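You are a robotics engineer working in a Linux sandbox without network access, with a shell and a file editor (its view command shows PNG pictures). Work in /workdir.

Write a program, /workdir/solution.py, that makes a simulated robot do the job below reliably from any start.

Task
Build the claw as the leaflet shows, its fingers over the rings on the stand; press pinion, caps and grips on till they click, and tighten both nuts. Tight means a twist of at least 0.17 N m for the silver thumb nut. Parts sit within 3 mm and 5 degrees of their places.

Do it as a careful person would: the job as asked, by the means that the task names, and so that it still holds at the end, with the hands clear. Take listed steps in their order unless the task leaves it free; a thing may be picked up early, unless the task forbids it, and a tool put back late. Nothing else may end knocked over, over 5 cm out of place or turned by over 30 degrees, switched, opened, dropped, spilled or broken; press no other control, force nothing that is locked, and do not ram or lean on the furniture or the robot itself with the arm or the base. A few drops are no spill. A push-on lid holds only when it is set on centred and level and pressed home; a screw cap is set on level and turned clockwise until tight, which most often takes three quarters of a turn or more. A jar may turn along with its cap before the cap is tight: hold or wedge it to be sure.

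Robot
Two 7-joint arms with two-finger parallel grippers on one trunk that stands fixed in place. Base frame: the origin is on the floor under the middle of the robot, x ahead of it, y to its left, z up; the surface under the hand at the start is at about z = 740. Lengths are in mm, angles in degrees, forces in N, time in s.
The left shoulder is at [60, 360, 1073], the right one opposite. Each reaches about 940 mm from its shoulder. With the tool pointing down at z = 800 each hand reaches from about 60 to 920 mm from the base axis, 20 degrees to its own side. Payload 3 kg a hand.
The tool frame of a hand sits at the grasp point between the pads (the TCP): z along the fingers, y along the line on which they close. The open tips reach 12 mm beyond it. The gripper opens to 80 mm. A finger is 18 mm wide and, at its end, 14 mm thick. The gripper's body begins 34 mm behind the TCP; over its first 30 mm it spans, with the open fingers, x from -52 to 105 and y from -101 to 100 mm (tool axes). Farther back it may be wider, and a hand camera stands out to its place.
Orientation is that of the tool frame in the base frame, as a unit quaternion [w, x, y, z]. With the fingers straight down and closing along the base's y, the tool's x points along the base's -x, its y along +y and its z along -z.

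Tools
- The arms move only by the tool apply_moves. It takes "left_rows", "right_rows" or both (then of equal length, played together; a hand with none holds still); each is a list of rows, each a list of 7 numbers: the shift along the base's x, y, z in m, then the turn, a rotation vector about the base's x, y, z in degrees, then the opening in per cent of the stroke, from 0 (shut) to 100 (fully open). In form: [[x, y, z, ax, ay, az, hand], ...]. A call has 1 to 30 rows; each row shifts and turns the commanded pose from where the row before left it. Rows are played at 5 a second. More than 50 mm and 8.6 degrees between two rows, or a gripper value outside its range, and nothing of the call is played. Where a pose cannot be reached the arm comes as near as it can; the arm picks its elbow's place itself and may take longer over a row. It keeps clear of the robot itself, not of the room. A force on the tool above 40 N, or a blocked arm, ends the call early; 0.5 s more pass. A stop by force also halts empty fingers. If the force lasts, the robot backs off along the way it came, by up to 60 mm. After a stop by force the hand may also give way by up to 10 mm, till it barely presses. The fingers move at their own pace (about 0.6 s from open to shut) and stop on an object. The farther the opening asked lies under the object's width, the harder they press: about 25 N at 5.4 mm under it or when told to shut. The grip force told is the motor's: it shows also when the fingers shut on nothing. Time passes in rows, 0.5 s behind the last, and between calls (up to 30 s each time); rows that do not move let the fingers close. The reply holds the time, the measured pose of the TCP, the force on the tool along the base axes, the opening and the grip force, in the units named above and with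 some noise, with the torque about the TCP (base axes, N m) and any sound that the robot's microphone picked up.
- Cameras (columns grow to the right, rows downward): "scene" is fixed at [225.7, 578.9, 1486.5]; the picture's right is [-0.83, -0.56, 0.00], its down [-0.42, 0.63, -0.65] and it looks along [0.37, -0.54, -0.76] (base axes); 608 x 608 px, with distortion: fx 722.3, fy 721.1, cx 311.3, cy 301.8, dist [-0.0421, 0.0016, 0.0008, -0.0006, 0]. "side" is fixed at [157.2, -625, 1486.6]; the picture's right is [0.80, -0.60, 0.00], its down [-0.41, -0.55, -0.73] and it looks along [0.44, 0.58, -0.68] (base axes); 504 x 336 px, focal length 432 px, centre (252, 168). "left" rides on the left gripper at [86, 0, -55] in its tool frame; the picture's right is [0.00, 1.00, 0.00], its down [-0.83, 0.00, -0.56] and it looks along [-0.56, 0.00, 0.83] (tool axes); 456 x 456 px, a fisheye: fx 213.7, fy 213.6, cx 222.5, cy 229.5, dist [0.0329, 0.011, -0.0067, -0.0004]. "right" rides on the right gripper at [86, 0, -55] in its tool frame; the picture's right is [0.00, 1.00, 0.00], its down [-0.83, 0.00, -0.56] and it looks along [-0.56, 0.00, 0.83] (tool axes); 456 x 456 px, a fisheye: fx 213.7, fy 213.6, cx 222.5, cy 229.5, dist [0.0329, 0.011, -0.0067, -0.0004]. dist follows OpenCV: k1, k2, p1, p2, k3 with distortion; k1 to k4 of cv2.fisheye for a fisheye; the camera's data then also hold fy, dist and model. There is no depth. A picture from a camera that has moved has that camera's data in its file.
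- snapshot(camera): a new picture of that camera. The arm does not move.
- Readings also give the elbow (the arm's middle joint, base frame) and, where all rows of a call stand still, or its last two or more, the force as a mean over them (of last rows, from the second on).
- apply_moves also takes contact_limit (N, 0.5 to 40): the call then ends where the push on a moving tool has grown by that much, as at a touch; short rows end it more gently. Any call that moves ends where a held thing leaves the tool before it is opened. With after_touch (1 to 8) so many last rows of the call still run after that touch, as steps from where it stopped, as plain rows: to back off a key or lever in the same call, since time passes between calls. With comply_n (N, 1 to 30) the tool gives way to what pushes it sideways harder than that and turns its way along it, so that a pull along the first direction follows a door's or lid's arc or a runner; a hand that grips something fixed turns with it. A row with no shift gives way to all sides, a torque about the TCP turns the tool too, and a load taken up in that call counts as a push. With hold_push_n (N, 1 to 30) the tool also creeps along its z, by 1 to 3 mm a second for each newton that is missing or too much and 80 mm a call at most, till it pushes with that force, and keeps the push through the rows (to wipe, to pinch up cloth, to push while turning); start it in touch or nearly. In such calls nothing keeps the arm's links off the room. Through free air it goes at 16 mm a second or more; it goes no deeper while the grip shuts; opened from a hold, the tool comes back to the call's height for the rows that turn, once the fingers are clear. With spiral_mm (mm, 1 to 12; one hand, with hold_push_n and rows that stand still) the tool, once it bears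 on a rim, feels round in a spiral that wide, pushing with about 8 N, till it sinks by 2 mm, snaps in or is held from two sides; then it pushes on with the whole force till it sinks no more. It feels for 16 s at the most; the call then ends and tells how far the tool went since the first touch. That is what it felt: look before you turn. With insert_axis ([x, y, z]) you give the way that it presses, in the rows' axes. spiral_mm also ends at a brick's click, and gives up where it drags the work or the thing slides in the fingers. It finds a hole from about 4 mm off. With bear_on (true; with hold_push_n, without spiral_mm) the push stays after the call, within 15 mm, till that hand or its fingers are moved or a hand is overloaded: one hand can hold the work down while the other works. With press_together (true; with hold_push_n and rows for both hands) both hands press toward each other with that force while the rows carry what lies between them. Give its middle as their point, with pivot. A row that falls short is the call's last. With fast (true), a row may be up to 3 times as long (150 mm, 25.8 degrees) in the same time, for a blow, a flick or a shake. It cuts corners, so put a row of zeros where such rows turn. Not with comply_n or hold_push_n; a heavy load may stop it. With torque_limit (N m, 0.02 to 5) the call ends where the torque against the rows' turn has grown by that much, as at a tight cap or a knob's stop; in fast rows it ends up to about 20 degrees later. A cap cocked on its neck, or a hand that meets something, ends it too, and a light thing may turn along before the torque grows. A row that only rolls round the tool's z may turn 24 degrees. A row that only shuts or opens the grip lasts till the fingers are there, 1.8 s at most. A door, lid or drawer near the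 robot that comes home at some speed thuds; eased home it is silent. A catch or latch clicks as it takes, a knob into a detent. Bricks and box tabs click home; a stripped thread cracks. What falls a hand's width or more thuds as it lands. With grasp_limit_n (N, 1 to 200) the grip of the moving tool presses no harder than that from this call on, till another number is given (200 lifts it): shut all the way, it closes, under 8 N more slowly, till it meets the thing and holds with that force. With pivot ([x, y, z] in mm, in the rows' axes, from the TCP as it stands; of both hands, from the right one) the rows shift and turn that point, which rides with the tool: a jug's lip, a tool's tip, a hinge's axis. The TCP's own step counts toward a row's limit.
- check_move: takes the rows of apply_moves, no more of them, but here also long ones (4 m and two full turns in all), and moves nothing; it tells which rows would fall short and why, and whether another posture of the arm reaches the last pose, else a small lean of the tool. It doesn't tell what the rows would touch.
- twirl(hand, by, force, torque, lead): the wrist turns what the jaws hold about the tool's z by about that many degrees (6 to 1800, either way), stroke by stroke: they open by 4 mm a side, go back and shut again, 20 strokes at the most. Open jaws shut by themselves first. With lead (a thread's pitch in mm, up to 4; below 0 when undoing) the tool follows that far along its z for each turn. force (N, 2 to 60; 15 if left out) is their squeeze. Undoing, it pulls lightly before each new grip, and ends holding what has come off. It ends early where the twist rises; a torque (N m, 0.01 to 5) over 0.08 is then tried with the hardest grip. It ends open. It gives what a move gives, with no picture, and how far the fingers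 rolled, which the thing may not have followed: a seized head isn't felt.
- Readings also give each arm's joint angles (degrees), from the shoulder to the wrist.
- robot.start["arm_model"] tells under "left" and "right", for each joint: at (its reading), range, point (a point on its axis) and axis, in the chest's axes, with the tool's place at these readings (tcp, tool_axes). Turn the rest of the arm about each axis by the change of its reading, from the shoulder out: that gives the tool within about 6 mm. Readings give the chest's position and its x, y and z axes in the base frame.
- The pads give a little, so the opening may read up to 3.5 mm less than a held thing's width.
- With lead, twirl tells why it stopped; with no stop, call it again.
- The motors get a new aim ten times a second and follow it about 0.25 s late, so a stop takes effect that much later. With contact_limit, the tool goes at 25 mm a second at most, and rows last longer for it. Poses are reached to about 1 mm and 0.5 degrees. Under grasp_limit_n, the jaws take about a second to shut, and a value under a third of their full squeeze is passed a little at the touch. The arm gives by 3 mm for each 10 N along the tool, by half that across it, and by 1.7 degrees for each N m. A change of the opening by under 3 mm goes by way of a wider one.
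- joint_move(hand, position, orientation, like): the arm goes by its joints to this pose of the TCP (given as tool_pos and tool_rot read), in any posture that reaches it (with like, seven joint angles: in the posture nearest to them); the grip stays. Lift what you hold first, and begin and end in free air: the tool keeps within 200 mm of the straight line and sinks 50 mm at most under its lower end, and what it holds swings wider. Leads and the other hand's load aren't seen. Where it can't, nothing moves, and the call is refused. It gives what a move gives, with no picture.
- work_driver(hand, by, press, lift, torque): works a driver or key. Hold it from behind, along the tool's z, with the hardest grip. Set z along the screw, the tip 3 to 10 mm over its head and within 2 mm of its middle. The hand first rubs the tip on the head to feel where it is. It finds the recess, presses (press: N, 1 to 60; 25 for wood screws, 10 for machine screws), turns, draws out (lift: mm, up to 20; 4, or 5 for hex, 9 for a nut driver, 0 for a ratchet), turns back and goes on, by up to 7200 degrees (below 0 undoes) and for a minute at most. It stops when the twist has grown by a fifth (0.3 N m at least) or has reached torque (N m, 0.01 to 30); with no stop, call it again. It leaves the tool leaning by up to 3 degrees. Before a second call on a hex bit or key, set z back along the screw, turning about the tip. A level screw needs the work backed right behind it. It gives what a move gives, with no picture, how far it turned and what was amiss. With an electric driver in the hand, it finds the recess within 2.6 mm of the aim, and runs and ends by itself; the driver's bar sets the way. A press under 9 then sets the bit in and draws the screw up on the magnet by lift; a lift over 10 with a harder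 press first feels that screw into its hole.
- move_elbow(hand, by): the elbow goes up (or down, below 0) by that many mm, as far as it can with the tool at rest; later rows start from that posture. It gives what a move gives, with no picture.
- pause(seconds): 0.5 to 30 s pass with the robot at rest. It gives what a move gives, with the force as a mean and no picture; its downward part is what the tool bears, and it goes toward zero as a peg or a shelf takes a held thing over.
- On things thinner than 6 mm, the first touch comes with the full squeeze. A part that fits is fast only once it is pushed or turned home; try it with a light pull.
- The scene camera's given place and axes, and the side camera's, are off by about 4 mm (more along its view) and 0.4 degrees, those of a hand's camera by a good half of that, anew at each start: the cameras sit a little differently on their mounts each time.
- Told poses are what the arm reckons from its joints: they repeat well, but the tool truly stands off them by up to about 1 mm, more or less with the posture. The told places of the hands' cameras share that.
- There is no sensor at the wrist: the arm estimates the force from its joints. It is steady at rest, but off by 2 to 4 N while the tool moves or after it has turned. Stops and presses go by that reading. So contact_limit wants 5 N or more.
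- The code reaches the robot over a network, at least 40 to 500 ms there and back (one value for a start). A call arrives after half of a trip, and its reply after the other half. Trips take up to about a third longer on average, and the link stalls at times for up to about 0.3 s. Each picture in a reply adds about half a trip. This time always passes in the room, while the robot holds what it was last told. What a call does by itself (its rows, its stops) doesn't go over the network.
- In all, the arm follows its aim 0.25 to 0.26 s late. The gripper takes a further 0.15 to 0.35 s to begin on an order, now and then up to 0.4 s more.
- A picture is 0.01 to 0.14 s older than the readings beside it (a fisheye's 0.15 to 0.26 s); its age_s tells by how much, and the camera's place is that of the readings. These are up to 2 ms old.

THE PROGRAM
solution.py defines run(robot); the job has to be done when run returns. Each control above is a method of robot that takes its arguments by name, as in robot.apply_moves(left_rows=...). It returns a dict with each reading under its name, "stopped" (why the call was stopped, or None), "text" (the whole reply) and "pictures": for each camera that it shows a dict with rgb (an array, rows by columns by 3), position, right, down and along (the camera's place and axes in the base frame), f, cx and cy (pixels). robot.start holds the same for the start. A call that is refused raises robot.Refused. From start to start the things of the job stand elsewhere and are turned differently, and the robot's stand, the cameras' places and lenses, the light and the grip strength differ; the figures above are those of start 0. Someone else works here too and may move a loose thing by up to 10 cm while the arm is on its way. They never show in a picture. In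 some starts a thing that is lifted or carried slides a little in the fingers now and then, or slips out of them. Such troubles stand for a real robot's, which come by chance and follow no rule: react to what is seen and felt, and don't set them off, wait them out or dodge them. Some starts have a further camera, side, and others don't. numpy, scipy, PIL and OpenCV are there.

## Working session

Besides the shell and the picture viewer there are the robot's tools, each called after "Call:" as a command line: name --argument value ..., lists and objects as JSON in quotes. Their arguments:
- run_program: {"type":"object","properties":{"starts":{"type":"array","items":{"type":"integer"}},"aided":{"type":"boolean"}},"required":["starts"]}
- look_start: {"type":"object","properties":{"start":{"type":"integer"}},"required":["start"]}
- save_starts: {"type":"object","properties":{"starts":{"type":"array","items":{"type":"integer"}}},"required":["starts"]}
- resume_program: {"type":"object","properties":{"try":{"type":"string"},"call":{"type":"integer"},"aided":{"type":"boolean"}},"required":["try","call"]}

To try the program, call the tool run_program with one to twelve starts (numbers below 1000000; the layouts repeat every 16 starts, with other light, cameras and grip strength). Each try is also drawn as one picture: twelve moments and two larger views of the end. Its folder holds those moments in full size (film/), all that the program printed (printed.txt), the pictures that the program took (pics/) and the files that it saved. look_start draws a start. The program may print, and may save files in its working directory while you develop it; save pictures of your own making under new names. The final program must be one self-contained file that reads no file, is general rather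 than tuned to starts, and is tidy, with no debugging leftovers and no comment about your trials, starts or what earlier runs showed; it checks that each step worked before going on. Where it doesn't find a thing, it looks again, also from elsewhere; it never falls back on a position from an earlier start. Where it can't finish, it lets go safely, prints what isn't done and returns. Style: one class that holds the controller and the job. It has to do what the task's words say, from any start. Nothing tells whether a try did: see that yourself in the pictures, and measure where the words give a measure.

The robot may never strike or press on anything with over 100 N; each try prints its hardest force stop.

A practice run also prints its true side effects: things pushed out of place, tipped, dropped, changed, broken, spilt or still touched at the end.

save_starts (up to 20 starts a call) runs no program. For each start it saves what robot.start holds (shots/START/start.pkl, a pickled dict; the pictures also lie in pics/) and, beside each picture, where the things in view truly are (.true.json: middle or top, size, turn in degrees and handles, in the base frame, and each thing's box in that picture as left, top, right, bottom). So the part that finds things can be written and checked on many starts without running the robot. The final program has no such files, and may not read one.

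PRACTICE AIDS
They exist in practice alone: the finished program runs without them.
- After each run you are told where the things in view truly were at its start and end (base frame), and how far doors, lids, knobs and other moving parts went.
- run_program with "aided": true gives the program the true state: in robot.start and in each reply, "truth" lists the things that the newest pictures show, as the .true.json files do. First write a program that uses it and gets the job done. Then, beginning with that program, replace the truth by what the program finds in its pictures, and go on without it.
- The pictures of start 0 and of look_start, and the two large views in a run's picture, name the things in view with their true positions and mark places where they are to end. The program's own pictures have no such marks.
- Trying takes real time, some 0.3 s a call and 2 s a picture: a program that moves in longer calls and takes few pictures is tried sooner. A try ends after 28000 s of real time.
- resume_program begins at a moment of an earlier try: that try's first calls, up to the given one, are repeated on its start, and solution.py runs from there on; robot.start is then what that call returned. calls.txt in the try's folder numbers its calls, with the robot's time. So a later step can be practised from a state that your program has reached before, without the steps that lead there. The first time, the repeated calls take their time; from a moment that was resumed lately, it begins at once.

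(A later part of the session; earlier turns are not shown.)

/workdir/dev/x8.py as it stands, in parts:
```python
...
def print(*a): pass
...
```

```bash
cd /workdir && ls dev src && cat dev/x8.py && wc -l src/*.py
```

```text
dev:
_all.py
aid.py
ba.pkl
ba.py
ba2.py
ba3.py
ba4.py
ba5.py
ba6.py
base.py
build.py
cam.py
cl.py
dr.sh
drops
drops.py
dry.py
e.py
e0.py
e1.py
ed.py
ev.sh
feel.py
ff.pkl
final_candidate.py
final_v7.py
hh.pkl
jt.py
lg.sh
lib.py
lint.py
mm.pkl
mm6.pkl
n.py
pp.pkl
pv.py
q.py
src_v1
src_v2
src_v3
src_v4
src_v5
src_v6
src_v7
standcams.pkl
t1.py
t10.py
t11.py
t12.py
t13.py
t14.py
t15.py
t16.py
t17.py
t18.py
t19.py
t2.py
t20.py
t21.py
t22.py
t23.py
t24.py
t25.py
t26.py
t27.py
t28.py
t29.py
t3.py
t30.py
t31.py
t32.py
t33.py
t34.py
t35.py
t36.py
t37.py
t38.py
t39.py
t4.py
t40.py
t41.py
t42.py
t43.py
t44.py
t5.py
t6.py
t7.py
t8.py
t9.py
tl.py
tune.py
two.sh
wrap.py
x1.py
x2.py
x3.py
x4.py
x5.py
x6.py
x7.py
x8.py

src:
a_geometry.py
b_kit.py
c_vision.py
d_table.py
e_robot.py
f_job.py
LIMIT = 1000
class Righter(ClawBuilder):
    def find(self, kind):
        known = super().find(kind)
        rest = [p for p in known if all(distance(p.place, q) > 8 for q in self.others)]
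        if not rest:
            self.seek(kind)
            rest = [p for p in self.loose if p.kind == kind and all(distance(p.place, q) > 8 for q in self.others)]
        if not rest: raise Setback('none')
        return rest
    def line_up(self): self.stirred = False
    def insert(self, seat):
        hand, kind = self.carry.hand, self.carry.part.kind
        if self.drop:
            self.drop = False
            x, y, _ = self.free_spot(kind)
            c = coordinates(hand, self.tool(hand))
            self.travel(hand, pointing(x, y, TABLE + 100, c[5], self.rng.uniform(-45, 0)) @ pose(roll=self.rng.uniform(-30, 30)))
            spin = self.tool(hand)[:3, 0] * self.rng.choice([-8, 8])
            rows = [self.row(hand, turn=spin)] * 2
            self.opening[hand] = self.width(hand) + 40
            self.play({hand: rows + [self.row(hand, turn=spin)] * 3 + [self.row(hand)] * 3})
            note('SETBACK DROP', kind)
            raise Setback('dropped')
        self.put_down()
        self.done = True
        raise _Next()
class _Next(Exception): pass
def run(robot):
    b = Righter(robot)
    b.rng = np.random.default_rng(int(sum(np.abs(robot.start['left_tool_pos'])) * 10 + robot.start['pictures']['scene']['f'] * 100))
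    b.survey()
    far = [p for p in b.loose if p.kind == 'cap' and distance(p.place, pose(826, -63, 740)) < 15]
    far += [p for p in b.loose if p.kind == 'grip' and distance(p.place, pose(788, 188, 744)) < 15]
    for i, kind in enumerate([p.kind for p in far] + list(b.rng.permutation(['arm', 'servo', 'link', 'cap', 'left finger', 'grip', 'nut', 'pinion', 'right finger']))):
        while LEAFLET[0][0] != kind: LEAFLET.append(LEAFLET.pop(0))
        b.drop = i >= len(far)
        own = [p for p in b.loose if p.kind == kind]
        if not own: continue
        chosen = min(own, key=lambda p: p.place[0, 3]) if b.drop else far[i]
        b.others, b.done = [p.place for p in own if p is not chosen], False
        try:
            b.build()
            note('SETBACK GIVEUP', kind); b.carry = None
        except _Next:
            note('SETBACK OK', kind)
import builtins
def print(*a): pass
TRIES = 8
   232 src/a_geometry.py
   180 src/b_kit.py
   227 src/c_vision.py
   372 src/d_table.py
   240 src/e_robot.py
   774 src/f_job.py
  2025 total
```

```bash
cd /workdir && python - <<'E'
s=open('dev/x8.py').read()
s=s.replace("import builtins\ndef print(*a): pass\n","")
open('dev/x8.py','w').write(s)
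E
cat dev/build.py dev/x3.py; cat src/a_geometry.py src/b_kit.py
```

```text
import sys,glob
s=''.join(open(f).read() for f in sorted(glob.glob('/workdir/src/*.py')))
if sys.argv[1:]==['final']:
    import re
    s=''.join(l for l in s.splitlines(True) if not re.match(r'\s*(note|keep)\(',l))
else:
    for f in sys.argv[1:]: s+='\n'+open(f'/workdir/dev/{f}.py').read()
    s+=open('/workdir/dev/wrap.py').read()
open('/workdir/solution.py','w').write(s.rstrip()+'\n'); compile(s,'solution.py','exec'); print(len(s.splitlines()),'lines')
LIMIT = 2000
def run(robot):
    b = ClawBuilder(robot)
    b.build()
    note('END', b.done)
    robot.snapshot(camera='scene')
    keep('final', [v.tool for v in b.overlooks(b.nearer_hand())])
"""Builds the claw kit on its stand in the order of the leaflet.

Every thing is a small solid model whose edges are fitted to the hand cameras' pictures.
Lengths are in mm and angles in degrees; a pose is a 4 x 4 matrix.
"""
from collections import Counter
from contextlib import suppress
from functools import lru_cache
from itertools import chain, islice, product
from types import SimpleNamespace

import cv2
import numpy as np
from scipy import ndimage
from scipy.optimize import least_squares
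from scipy.spatial import ConvexHull
from scipy.spatial.transform import Rotation


# ---------------------------------------------------------------- poses

def pose(x=0.0, y=0.0, z=0.0, yaw=0.0, pitch=0.0, roll=0.0):
    matrix = twist((x, y, z, 0, 0, yaw))
    return matrix @ twist((0, 0, 0, 0, pitch, 0)) @ twist((0, 0, 0, roll, 0, 0)) if pitch or roll else matrix


def twist(vector):
    """The pose of a shift and a rotation vector."""
    matrix = np.eye(4)
    matrix[:3, :3] = cv2.Rodrigues(np.radians(np.asarray(vector[3:], float)))[0]
    matrix[:3, 3] = vector[:3]
    return matrix


def untwist(matrix):
    return np.r_[matrix[:3, 3], Rotation.from_matrix(matrix[:3, :3]).as_rotvec(degrees=True)]


def inverse(matrix):
    return np.linalg.inv(matrix)


def apply(matrix, points):
    return np.asarray(points, float) @ matrix[:3, :3].T + matrix[:3, 3]


def distance(matrix, other):
    return np.linalg.norm((matrix - other)[:3, 3])


def heading(matrix):
    return np.degrees(np.arctan2(matrix[1, 0], matrix[0, 0]))


def lean(matrix):
    return np.degrees(np.arccos(np.clip(matrix[2, 2], -1, 1)))


def wrap(angle, period=360.0):
    return (angle + period / 2) % period - period / 2


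def unit(vectors):
    return vectors / (np.linalg.norm(vectors, axis=-1, keepdims=True) + 1e-12)


def polar(radius, angle):
    angle = np.radians(angle)
    return np.stack([radius * np.cos(angle), radius * np.sin(angle)], -1)


# ---------------------------------------------------------------- solid models

def arc(x, y, radius, start=0, stop=360):
    count = int(abs(stop - start) / 7.5) + 1
    return polar(radius, np.linspace(start, stop, count, endpoint=stop - start != 360)) + (x, y)


def box(x0, x1, y0, y1, radius=0.0):
    if not radius:
        return np.array([(x1, y1), (x0, y1), (x0, y0), (x1, y0)], float)
    corners = box(x0 + radius, x1 - radius, y0 + radius, y1 - radius)
    return np.vstack([arc(x, y, radius, 90 * i, 90 * i + 90) for i, (x, y) in enumerate(corners)])


def teeth(radius, angles):
    """The outline of gear teeth of module 2 on this pitch radius."""
    flank = [(-2.3, -1.6), (0, -1.4), (1.9, -0.5), (1.9, 0.5), (0, 1.4), (-2.3, 1.6)]
    return np.array([polar(radius + out, angle + np.degrees(side / (radius + out)))
                     for angle in angles for out, side in flank])


def along(line, step, closed=True):
    """Evenly spread points of a polyline, and its direction at each."""
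    line = np.vstack([line, line[:1]]) if closed else np.asarray(line, float)
    sides = np.diff(line, axis=0)
    ends = np.r_[0, np.cumsum(np.linalg.norm(sides, axis=1))]
    count = max(int(ends[-1] / step), 12)
    at = (np.arange(count) + 0.5) * ends[-1] / count
    side = np.searchsorted(ends, at) - 1
    return line[side] + unit(sides)[side] * (at - ends[side])[:, None], unit(sides)[side]


def level(points, z):
    return np.c_[points, np.full(len(points), float(z))]


def prism(outline, low, high, top=1.0, foot=1.0, side=1.0):
    """An upright prism; top, foot and side say how far its edges are trusted in a picture."""
    return SimpleNamespace(outline=outline, low=low, high=high, top=top, foot=foot, side=side)


def mark(line, z, facing=1, ink=0, closed=True):
    """A line on a level face: the rim of a hole or a label, or a light (1) or dark (-1) stroke."""
    return SimpleNamespace(line=line, z=z, facing=facing, ink=ink, closed=closed)


def solid(prisms, marks=(), step=1.0, cell=0.25):
    """Samples the edges of a model and rasters its footprints."""
    rows = []
    for body in prisms:
        body.points, direction = along(body.outline, step)
        body.normals = direction[:, ::-1] * (1, -1)
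        for z, facing, weight in ((body.high, 1, body.top), (body.low, -1, body.foot)):
            if weight:
                rest = np.tile([facing, body.high - body.low, weight, 0], (len(direction), 1))
                rows.append(np.c_[level(body.points, z), level(direction, 0), level(body.normals, 0), rest])
        body.cell, body.corner = cell, body.outline.min(0) - 10
        cells = (body.outline - body.corner) / cell
        inside = np.zeros(tuple((cells.max(0) + 10 / cell).astype(int)), np.uint8)
        cv2.fillPoly(inside, [np.round(cells[:, ::-1] * 16).astype(np.int32)], 1, shift=4)
        body.depth = (ndimage.distance_transform_edt(inside) - ndimage.distance_transform_edt(1 - inside)) * cell
    for item in marks:
        points, direction = along(item.line, step, item.closed)
        rest = np.tile([0, 0, 0, item.facing, 0, 3 if item.ink else 1, item.ink], (len(points), 1))
        rows.append(np.c_[level(points, item.z), level(direction, 0), rest])
    rows = np.vstack(rows)
    centre = np.average([np.r_[np.argwhere(body.depth > 0).mean(0) * cell + body.corner, (body.low + body.high) / 2]
                         for body in prisms], 0, [(body.depth > 0).sum() * (body.high - body.low) for body in prisms])
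    return SimpleNamespace(prisms=prisms, cell=cell, step=step, points=rows[:, :3], tangents=rows[:, 3:6],
                           normals=rows[:, 6:9], facing=rows[:, 9], wall=rows[:, 10], weight=rows[:, 11],
                           ink=rows[:, 12], centre=centre)


def surface(shape, count):
    """About so many points spread over the faces of a shape, and the normal at each."""
    rows = []
    for body in shape.prisms:
        flat = np.argwhere(body.depth[::4, ::4] > 0) * 4 * shape.cell + body.corner
        rows += [np.c_[level(flat, z), level(0 * flat, up)] for z, up in ((body.high, 1), (body.low, -1))]
        rim, direction = along(body.outline, 4 * shape.cell)
        rows += [np.c_[level(rim, z), level(direction[:, ::-1] * (1, -1), 0)]
                 for z in np.arange(body.low + 0.5, body.high, 4 * shape.cell)]
    rows = np.vstack(rows)
    chosen, apart = [], np.full(len(rows), np.inf)
    for _ in range(count):
        chosen.append(rows[apart.argmax()])
        apart = np.minimum(apart, np.linalg.norm((rows - chosen[-1]) * (1, 1, 1, 3, 3, 3), axis=1))
    return np.hsplit(np.array(chosen), 2)


def rests(shape, rolls, two_faced):
    """The poses in which a shape lies still on level ground, its centre over the origin; upright first."""
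    faces = ConvexHull(shape.points - shape.centre).equations
    feet = -faces[:, :3] * faces[:, 3:]
    stable = faces[((feet @ faces[:, :3].T + faces[:, 3]).max(1) < 0.02) & ~(two_faced & (faces[:, 2] > 0.9))]
    found = [pose(*-shape.centre[:2])]
    for x, y, z, depth in stable[np.argsort(-stable[:, 3])]:
        tip, way = np.degrees(np.arccos(np.clip(-z, -1, 1))), 0 if rolls else np.degrees(np.arctan2(y, x))
        rest = pose(z=-depth, yaw=way, pitch=tip) @ pose(yaw=-way) @ pose(*-shape.centre)
        sole = shape.points[(shape.points - shape.centre) @ (x, y, z) + depth > -0.03]
        steady = np.ptp(sole, axis=0).max() > 3 and (abs(z) > 0.1 or sole[:, 2].max() > shape.centre[2] + 2.5)
        if -depth < 22 and steady and all(lean(rest @ inverse(other)) > 12 for other in found):
            found.append(rest)
    return found


def depth_in(body, points):
    """How far points lie within a prism's footprint; below 0 outside it."""
    cells = np.clip((points[..., :2] - body.corner) / body.cell + 0.5, 0, np.array(body.depth.shape) - 1).astype(int)
    return body.depth[cells[..., 0], cells[..., 1]]


def gap(points, things):
    """The least distance, up to 9 mm, from some points to things given as (shape, place); below 0 inside one."""
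    least = 9.0
    for shape, place in things:
        local = (points - place[:3, 3]) @ place[:3, :3]
        for body in shape.prisms:
            apart = np.maximum(local[:, 2] - body.high, body.low - local[:, 2])
            near = apart < least
            if near.any():
                least = np.maximum(apart[near], -depth_in(body, local[near])).min(initial=least)
            if least < -3:
                return least
    return least


def covered(shape, points, eye, margin):
    """Which points the shape, grown by the margin, hides from the eye (all in the shape's frame)."""
    rays = eye - points
    rise = np.where(np.abs(rays[:, 2]) < 1e-6, 1e-6, rays[:, 2])
    hidden = np.zeros(len(points), bool)
    for body in shape.prisms:
        ends = np.clip((np.array([[body.low - margin], [body.high + margin]]) - points[:, 2]) / rise, 0, 1)
        some = np.flatnonzero((ends[0] != ends[1]) & ~hidden)
        share = np.linspace(ends[0, some], ends[1, some], 14)
        hidden[some] = (depth_in(body, points[some] + share[..., None] * rays[some]) > -margin).any(0)
    return hidden


def edges_seen(shape, eye):
    """Points, directions, weights and inks of the edges that show from the eye (in the shape's frame)."""
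    rays = eye - shape.points
    face = rays[:, 2] * shape.facing > 0
    slant = (unit(rays) * shape.normals).sum(1)
    wall = shape.wall * slant / np.linalg.norm(rays, axis=1)
    weight = shape.weight * (face | (slant > 0)) * np.where(face & (slant > 0), 0.5, 1)
    weight = weight * np.where((wall > 0.004) & (wall < 0.014), 0.3, 1)
    rows = [np.c_[shape.points, shape.tangents, weight, shape.ink][weight > 0]]
    for body in shape.prisms:
        if body.side:
            front = ((eye[:2] - body.points) * body.normals).sum(1) > 0
            heights = np.arange(body.low + 1, body.high - 0.9, shape.step)
            for index in np.flatnonzero(front != np.roll(front, 1)):
                x, y = (body.points[index] + body.points[index - 1]) / 2
                rows.append(np.array([[x, y, z, 0, 0, 1, body.side, 0] for z in heights]))
    rows = np.vstack(rows)
    rows = rows[~covered(shape, rows[:, :3], eye, -2 * shape.cell)]
    return rows[:, :3], rows[:, 3:6], rows[:, 6], rows[:, 7]


# ---------------------------------------------------------------- the kit

STUDS = -34, 56


def holes(places, top, radius=2.75):
    return [mark(arc(x, y, radius), z, facing) for x, y in places for z, facing in ((top, 1), (0, -1))]


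def capped(radius, height):
    return solid([prism(arc(0, 0, radius), 0, height - 1.3, top=0.6),
                  prism(arc(0, 0, radius - 1.3), height - 1.3, height, top=0.6, foot=0, side=0)],
                 [mark(arc(0, 0, 2.8), 0, -1)], step=0.7)


def finger(side):
    knee, tip = np.array([64.0, -12.1]), np.array([99.0, -26.9])
    corner = polar(7.04, 73.2)
    outline = np.vstack([arc(0, 0, 7, 79.3, 259.3), knee - corner, arc(*tip, 7, -112.9, 67.1), knee + corner])
    return solid([prism((outline * (1, side))[::side], 0, 8),
                  prism(arc(tip[0], tip[1] * side, 3), 8, 22.5, top=0.3, foot=0.3)],
                 holes([(0, 0), (38, -7.2 * side)], 8))


def stand():
    deck = np.vstack([arc(80, 48, 10, 0, 90), [(-4, 58)], arc(-40, 40, 6, 108, 180), arc(-42, -3, 4, 180, 270),
                      [(-6.5, -7)], arc(-0.5, -52, 6, 180, 270), arc(80, -48, 10, 270, 360)])
    pivots = [(x, y * side, side) for x, y in ((0, 18.2), (38, 11)) for side in (1, -1)]
    prisms = [prism(deck, -4, -0.3, side=0), prism(box(-76, 166, -76, 76), -48, -35.3, side=0),
              prism(box(127, 153, -46, 46), -35, 7.7, side=0), prism(deck, -35, -4, 0, 0, 0),
              prism(box(-57.6, -11.6, -45.4, -19.4), -32, -16.5, 0, 0, 0)]
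    prisms += [prism(arc(x, y, 2.5), 0, 9.4, 0, 0, 0) for x, y, _ in pivots]
    prisms += [prism(arc(x, 0, 2.5), 0, 22, 0, 0, 0) for x in STUDS]
    marks = [mark(polar(np.array([9, 56]), 35 * side) + (x, y), 0, ink=1, closed=False) for x, y, side in pivots]
    marks += [mark(arc(139.75, y, 9.95), 8.05, ink=-1) for y in (19.96, -19.96)]
    return solid(prisms, marks, step=3, cell=0.5)


def tray(*ribs):
    border = box(-123, 123, -109, 109, 8)
    rims = [box(-123, 123, y - 2, y + 2) for y in (-107, 107)] + [box(x - 2, x + 2, -109, 109) for x in (-121, 121)]
    prisms = [prism(border, 0, 4, top=0, side=0)] + [prism(rim, 0, 7.9, 0, 0, 0) for rim in rims]
    prisms += [prism(box(x - 2.5, x + 2.5, -80, -25), 4, 12, 0, 0, 0) for x in ribs]
    return solid(prisms, [mark(border, 7.5)], step=6, cell=0.5)


PIN = prism(arc(50, 0, 2.5), 8, 23.5, top=0.2, foot=0.2, side=0.5)
SHAPES = {
    'servo': solid([prism(box(-20, 20, -10, 10), 0, 30), prism(box(-27, 27, -9, 9), 20.5, 22.5, foot=0.3, side=0),
                    prism(arc(10, 0, 2.9), 30, 36, 0.5, 0.5, 0.5), prism(box(-38, -27, -4, 4), 19, 23, 0, 0, 0)],
                   [mark(box(-17.2, -3.8, -8.7, 8.7), 30.3)]),
    'arm': solid([prism(np.vstack([[(14.07, 6.5)], teeth(18, range(45, 326, 20)), [(14.07, -6.5)],
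                                   arc(50, 0, 6.5, -90, 90)]), 0, 8, foot=0.5, side=0), PIN], holes([(0, 0)], 8)),
    'pinion': solid([prism(teeth(10, range(0, 360, 36)), 0, 8, side=0.3), prism(arc(0, 0, 6.8), 8, 15.7, foot=0)],
                    [mark(arc(0, 0, 3), 0, -1)], step=0.7),
    'link': solid([prism(np.vstack([arc(0, 0, 6.5, 90, 270), arc(50, 0, 6.5, -90, 90)]), 0, 8), PIN],
                  holes([(0, 0)], 8)),
    'spacer': solid([prism(arc(0, 0, 6), 0, 10)], holes([(0, 0)], 10), step=0.7),
    'cover': solid([prism(box(-56, 56, -23, 23), 0, 5, side=0)], holes([(-45, 0), (45, 0)], 5), step=1.5),
    'nut': solid([prism(arc(0, 0, 11.7), 5, 13), prism(arc(0, 0, 5), 0, 5, 0, 0.3, 0)], holes([(0, 0)], 13, 2.6)),
    'left finger': finger(1),
    'right finger': finger(-1),
    'cap': capped(6.5, 11.9),
    'grip': capped(8.5, 18.9),
    'stand': stand(),
    'dark tray': tray(),
    'blue tray': tray(14.6, 70.6),
    'sheet': solid([prism(box(0, 200, -210, 210), -1, 0, foot=0, side=0)], step=4, cell=1),
    'easel': solid([prism(np.array([(-4, 0), (240, 0), (131, 265)], float), -209.5, 209.5)], step=20, cell=1),
}

# Redness, blueness and lightness beside the table's wood, and how far each may stray; a second pair is for glare.
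WHITE = (-0.1, 0.15, 0.35), (0.06, 0.07, 0.25)
ORANGE = (0.41, -0.3, -0.08), (0.1, 0.14, 0.4)
COLOURS = {
    'servo': ((-0.31, 0.58, -0.3), (0.11, 0.09, 0.4), (-0.18, 0.4, -0.12), (0.045, 0.07, 0.4)),
    'link': ((-0.7, 0.16, -0.15), (0.16, 0.09, 0.4)),
    'pinion': ((0.62, 0.2, -0.3), (0.2, 0.12, 0.4)), 'spacer': ((0.06, -0.2, -0.25), (0.09, 0.2, 0.45)),
    'cover': ((0.08, -0.62, -0.03), (0.1, 0.2, 0.4)), 'grip': ((-0.12, 0.27, -0.68), (0.07, 0.08, 0.18)),
    'arm': WHITE, 'nut': WHITE, 'cap': WHITE, 'left finger': ORANGE, 'right finger': ORANGE,
    'stand': ((-0.14, 0.23, -0.08), (0.06, 0.07, 0.22)), 'dark tray': ((-0.12, 0.24, -0.5), (0.06, 0.08, 0.2)),
    'blue tray': ((-0.32, 0.39, -0.14), (0.08, 0.09, 0.35)), 'wood': ((0.01, -0.02, 0), (0.06, 0.1, 0.3)),
}
# The turn after which a part looks the same again.
PERIODS = dict.fromkeys(SHAPES, 360) | {'cover': 180, 'pinion': 36, 'spacer': 0, 'nut': 0, 'cap': 0, 'grip': 0}


def hold(x, y, width, low, high, yaw=0.0, cost=0.0, roll=0.0):
    """A spot for the jaws on a part, between two heights; yaw None is round, and cost None not good for fitting."""
    return SimpleNamespace(x=x, y=y, width=width, low=low, high=high, yaw=yaw, cost=cost, roll=roll)


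def face_hold(height, x=0.0, y=0.0):
    """A spot for the jaws on the foot and the top of a part that lies on its side."""
    return hold(x, y, height, 0, height, 0, None, 90)


def finger_holds(side):
    return ([hold(x, -0.189 * x * side, 14, 1.3, 8, -10.7 * side, cost)
             for x, cost in ((50, 0), (58, 1), (42, 2), (30, None), (18, None), (6, None))]
            + [hold(x, (15 - 0.423 * x) * side, 14, 1.3, 8, -22.9 * side, None) for x in (76, 90)]
            + [hold(99, -26.9 * side, 6, 10, 23, None, None)])


PIN_HOLD = hold(50, 0, 5, 10, 24, None, None)
HOLDS = {
    'servo': [hold(15.5, 0, 20, 21, 30)] + [hold(x, 0, 20, 16, 30, 0, None) for x in (0, -8, 8, -15, 15)]
    + [hold(10, 0, 6, 31.3, 36, None, None), hold(0, 0, 41, 1.3, 12, 90, None), face_hold(30, -7)],
    'arm': [hold(x, 0, 13, 1.3, 8, 0, cost) for x, cost in ((31, 0), (37, 2), (44, 5))]
    + [hold(0, 0, 40, 1.3, 8, yaw, None) for yaw in (-5, 15, -25)] + [hold(18.35, 0, 76.3, 1.3, 8, 90, None), PIN_HOLD],
    'link': [hold(x, 0, 13, 1.3, 8, 0, abs(x - 36) / 5) for x in (36, 30, 42, 24, 16, 8)]
    + [hold(25, 0, 63, 1.3, 8, 90, None), PIN_HOLD, face_hold(8, 25), face_hold(8, 8)],
    'cover': [hold(x, 0, 46, -0.8, 5, 0, abs(x) / 4 if abs(x) < 20 else None) for x in range(-36, 37, 12)],
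    'left finger': finger_holds(1), 'right finger': finger_holds(-1),
    'pinion': [hold(0, 0, 14, 9.2, 16, None), hold(0, 0, 24, 1.3, 8, None, None), face_hold(16)],
    'spacer': [hold(0, 0, 12, 1.5, 10, None), face_hold(10)],
    'nut': [hold(0, 0, 24, 4.5, 13, None), face_hold(13)],
    'cap': [hold(0, 0, 13, 2.5, 11.5, None), face_hold(12)],
    'grip': [hold(0, 0, 17, 4.7, 19, None), face_hold(19)],
}
# Parts that may lie on either face, and parts whose outline is much the same however they lie.
TWO_FACED, PLAIN = ('spacer', 'cover'), ('servo', 'spacer', 'cap', 'grip')
RESTS = {kind: rests(SHAPES[kind], PERIODS[kind] < 180, kind in TWO_FACED) for kind in HOLDS}
# How far above its place a part meets what it goes on.
ENTRIES = {'servo': 15, 'arm': 9.5, 'pinion': 8, 'link': 9.5, 'spacer': 22, 'cover': 12, 'nut': 7,
           'left finger': 16, 'right finger': 16, 'cap': 8, 'grip': 15}
BARS, FINGERS = ('arm', 'link'), ('left finger', 'right finger')
RIDERS = FINGERS + ('cap', 'grip')
# How far a part that is in place may shift, rise and turn, and the parts whose play moves the place of another.
PLAY = {'servo': (0.2, 0, 0.6), 'arm': (0.15, 0, 4), 'pinion': (0.3, 0, 4), 'link': (0.15, 0, 4),
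        'spacer': (0.5, 0, 0), 'cover': (0.5, 0, 0.5), 'nut': (0.2, 2, 0), 'left finger': (1, 0, 1.5),
        'right finger': (1, 0, 1.5), 'cap': (0.5, 0, 0), 'grip': (1, 0, 0)}
SUPPORTS = {'arm': ('arm',), 'pinion': ('servo', 'arm'), 'cap': FINGERS, 'grip': FINGERS}
PRESSED = 'pinion', 'cap', 'grip'
# How far above its place a part is let go: the jaws have no room beside a spacer there, and a nut meets its thread.
RELEASES = dict.fromkeys(HOLDS, 0) | {'spacer': 8.2, 'nut': 5}
# Where a part that does not go on is tried next: ahead of the aim, beside it, and turned by so many of its steps.
FEELS = [(0, 0, 0), (0.9, 0, 1), (-0.9, 0, -1), (0, 0.9, -0.5), (0, -0.9, 0.5), (1.8, 0, 0), (-1.8, 0, 0)]
TURNS = {'pinion': 6, 'arm': 1.5}

# The leaflet's steps: each part and its place on the stand.
LEAFLET = [('servo', pose(-34.6, -32.4, -31)), ('arm', pose(0, 18.2, 0, 35)), ('arm', pose(0, -18.2, 0, -35)),
           ('pinion', pose(-24.6, -32.4, 0, 12)), ('link', pose(38, 11, 0, 35)), ('link', pose(38, -11, 0, -35)),
           ('spacer', pose(56, 0, 0)), ('spacer', pose(-34, 0, 0)), ('cover', pose(11, 0, 10)),
           ('nut', pose(-34, 0, 15)), ('nut', pose(56, 0, 15)),
           ('left finger', pose(40.96, 46.88, 8)), ('right finger', pose(40.96, -46.88, 8)),
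           ('cap', pose(78.96, 39.68, 16)), ('cap', pose(78.96, -39.68, 16)),
           ('cap', pose(40.96, 46.88, 16)), ('cap', pose(40.96, -46.88, 16)),
           ('grip', pose(139.96, 19.98, 16)), ('grip', pose(139.96, -19.98, 16))]


def side_of(seat):
    return np.sign(seat[1, 3])


def leeway(part, reach):
    """Places that a part on the stand may have: as the claw swings by up to this angle, and higher till it is fast."""
    angles, places = swing(part) + np.arange(-reach, reach + 0.1, 5 / 7), [part.seat]
    if part.kind in RIDERS:
        line = 35 * side_of(part.seat)
        places = [pose(*polar(50, line + angle) - polar(50, line)) @ part.seat for angle in angles]
    elif part.kind in BARS + ('pinion',):
        places = [part.seat @ pose(yaw=angle) for angle in angles]
    return [pose(z=z) @ place for place in places for z in range(1 if part.fast else ENTRIES[part.kind] - 1)]


def swing(part):
    """The angle by which a part has turned off its seat; of one that rides on an arm and a link, theirs."""
    if part.kind not in RIDERS:
        return heading(inverse(part.seat) @ part.place)
    line = 35 * side_of(part.seat)
    x, y = polar(50, line) + (part.place - part.seat)[:2, 3]
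    return np.degrees(np.arctan2(y, x)) - line


def astray(part, due):
    """How far a riding part is off its seat, or the pin of an arm or link off the swing that is due."""
    return distance(part.place, part.seat) if part.kind in RIDERS else 50 * np.radians(abs(swing(part) - due))
```

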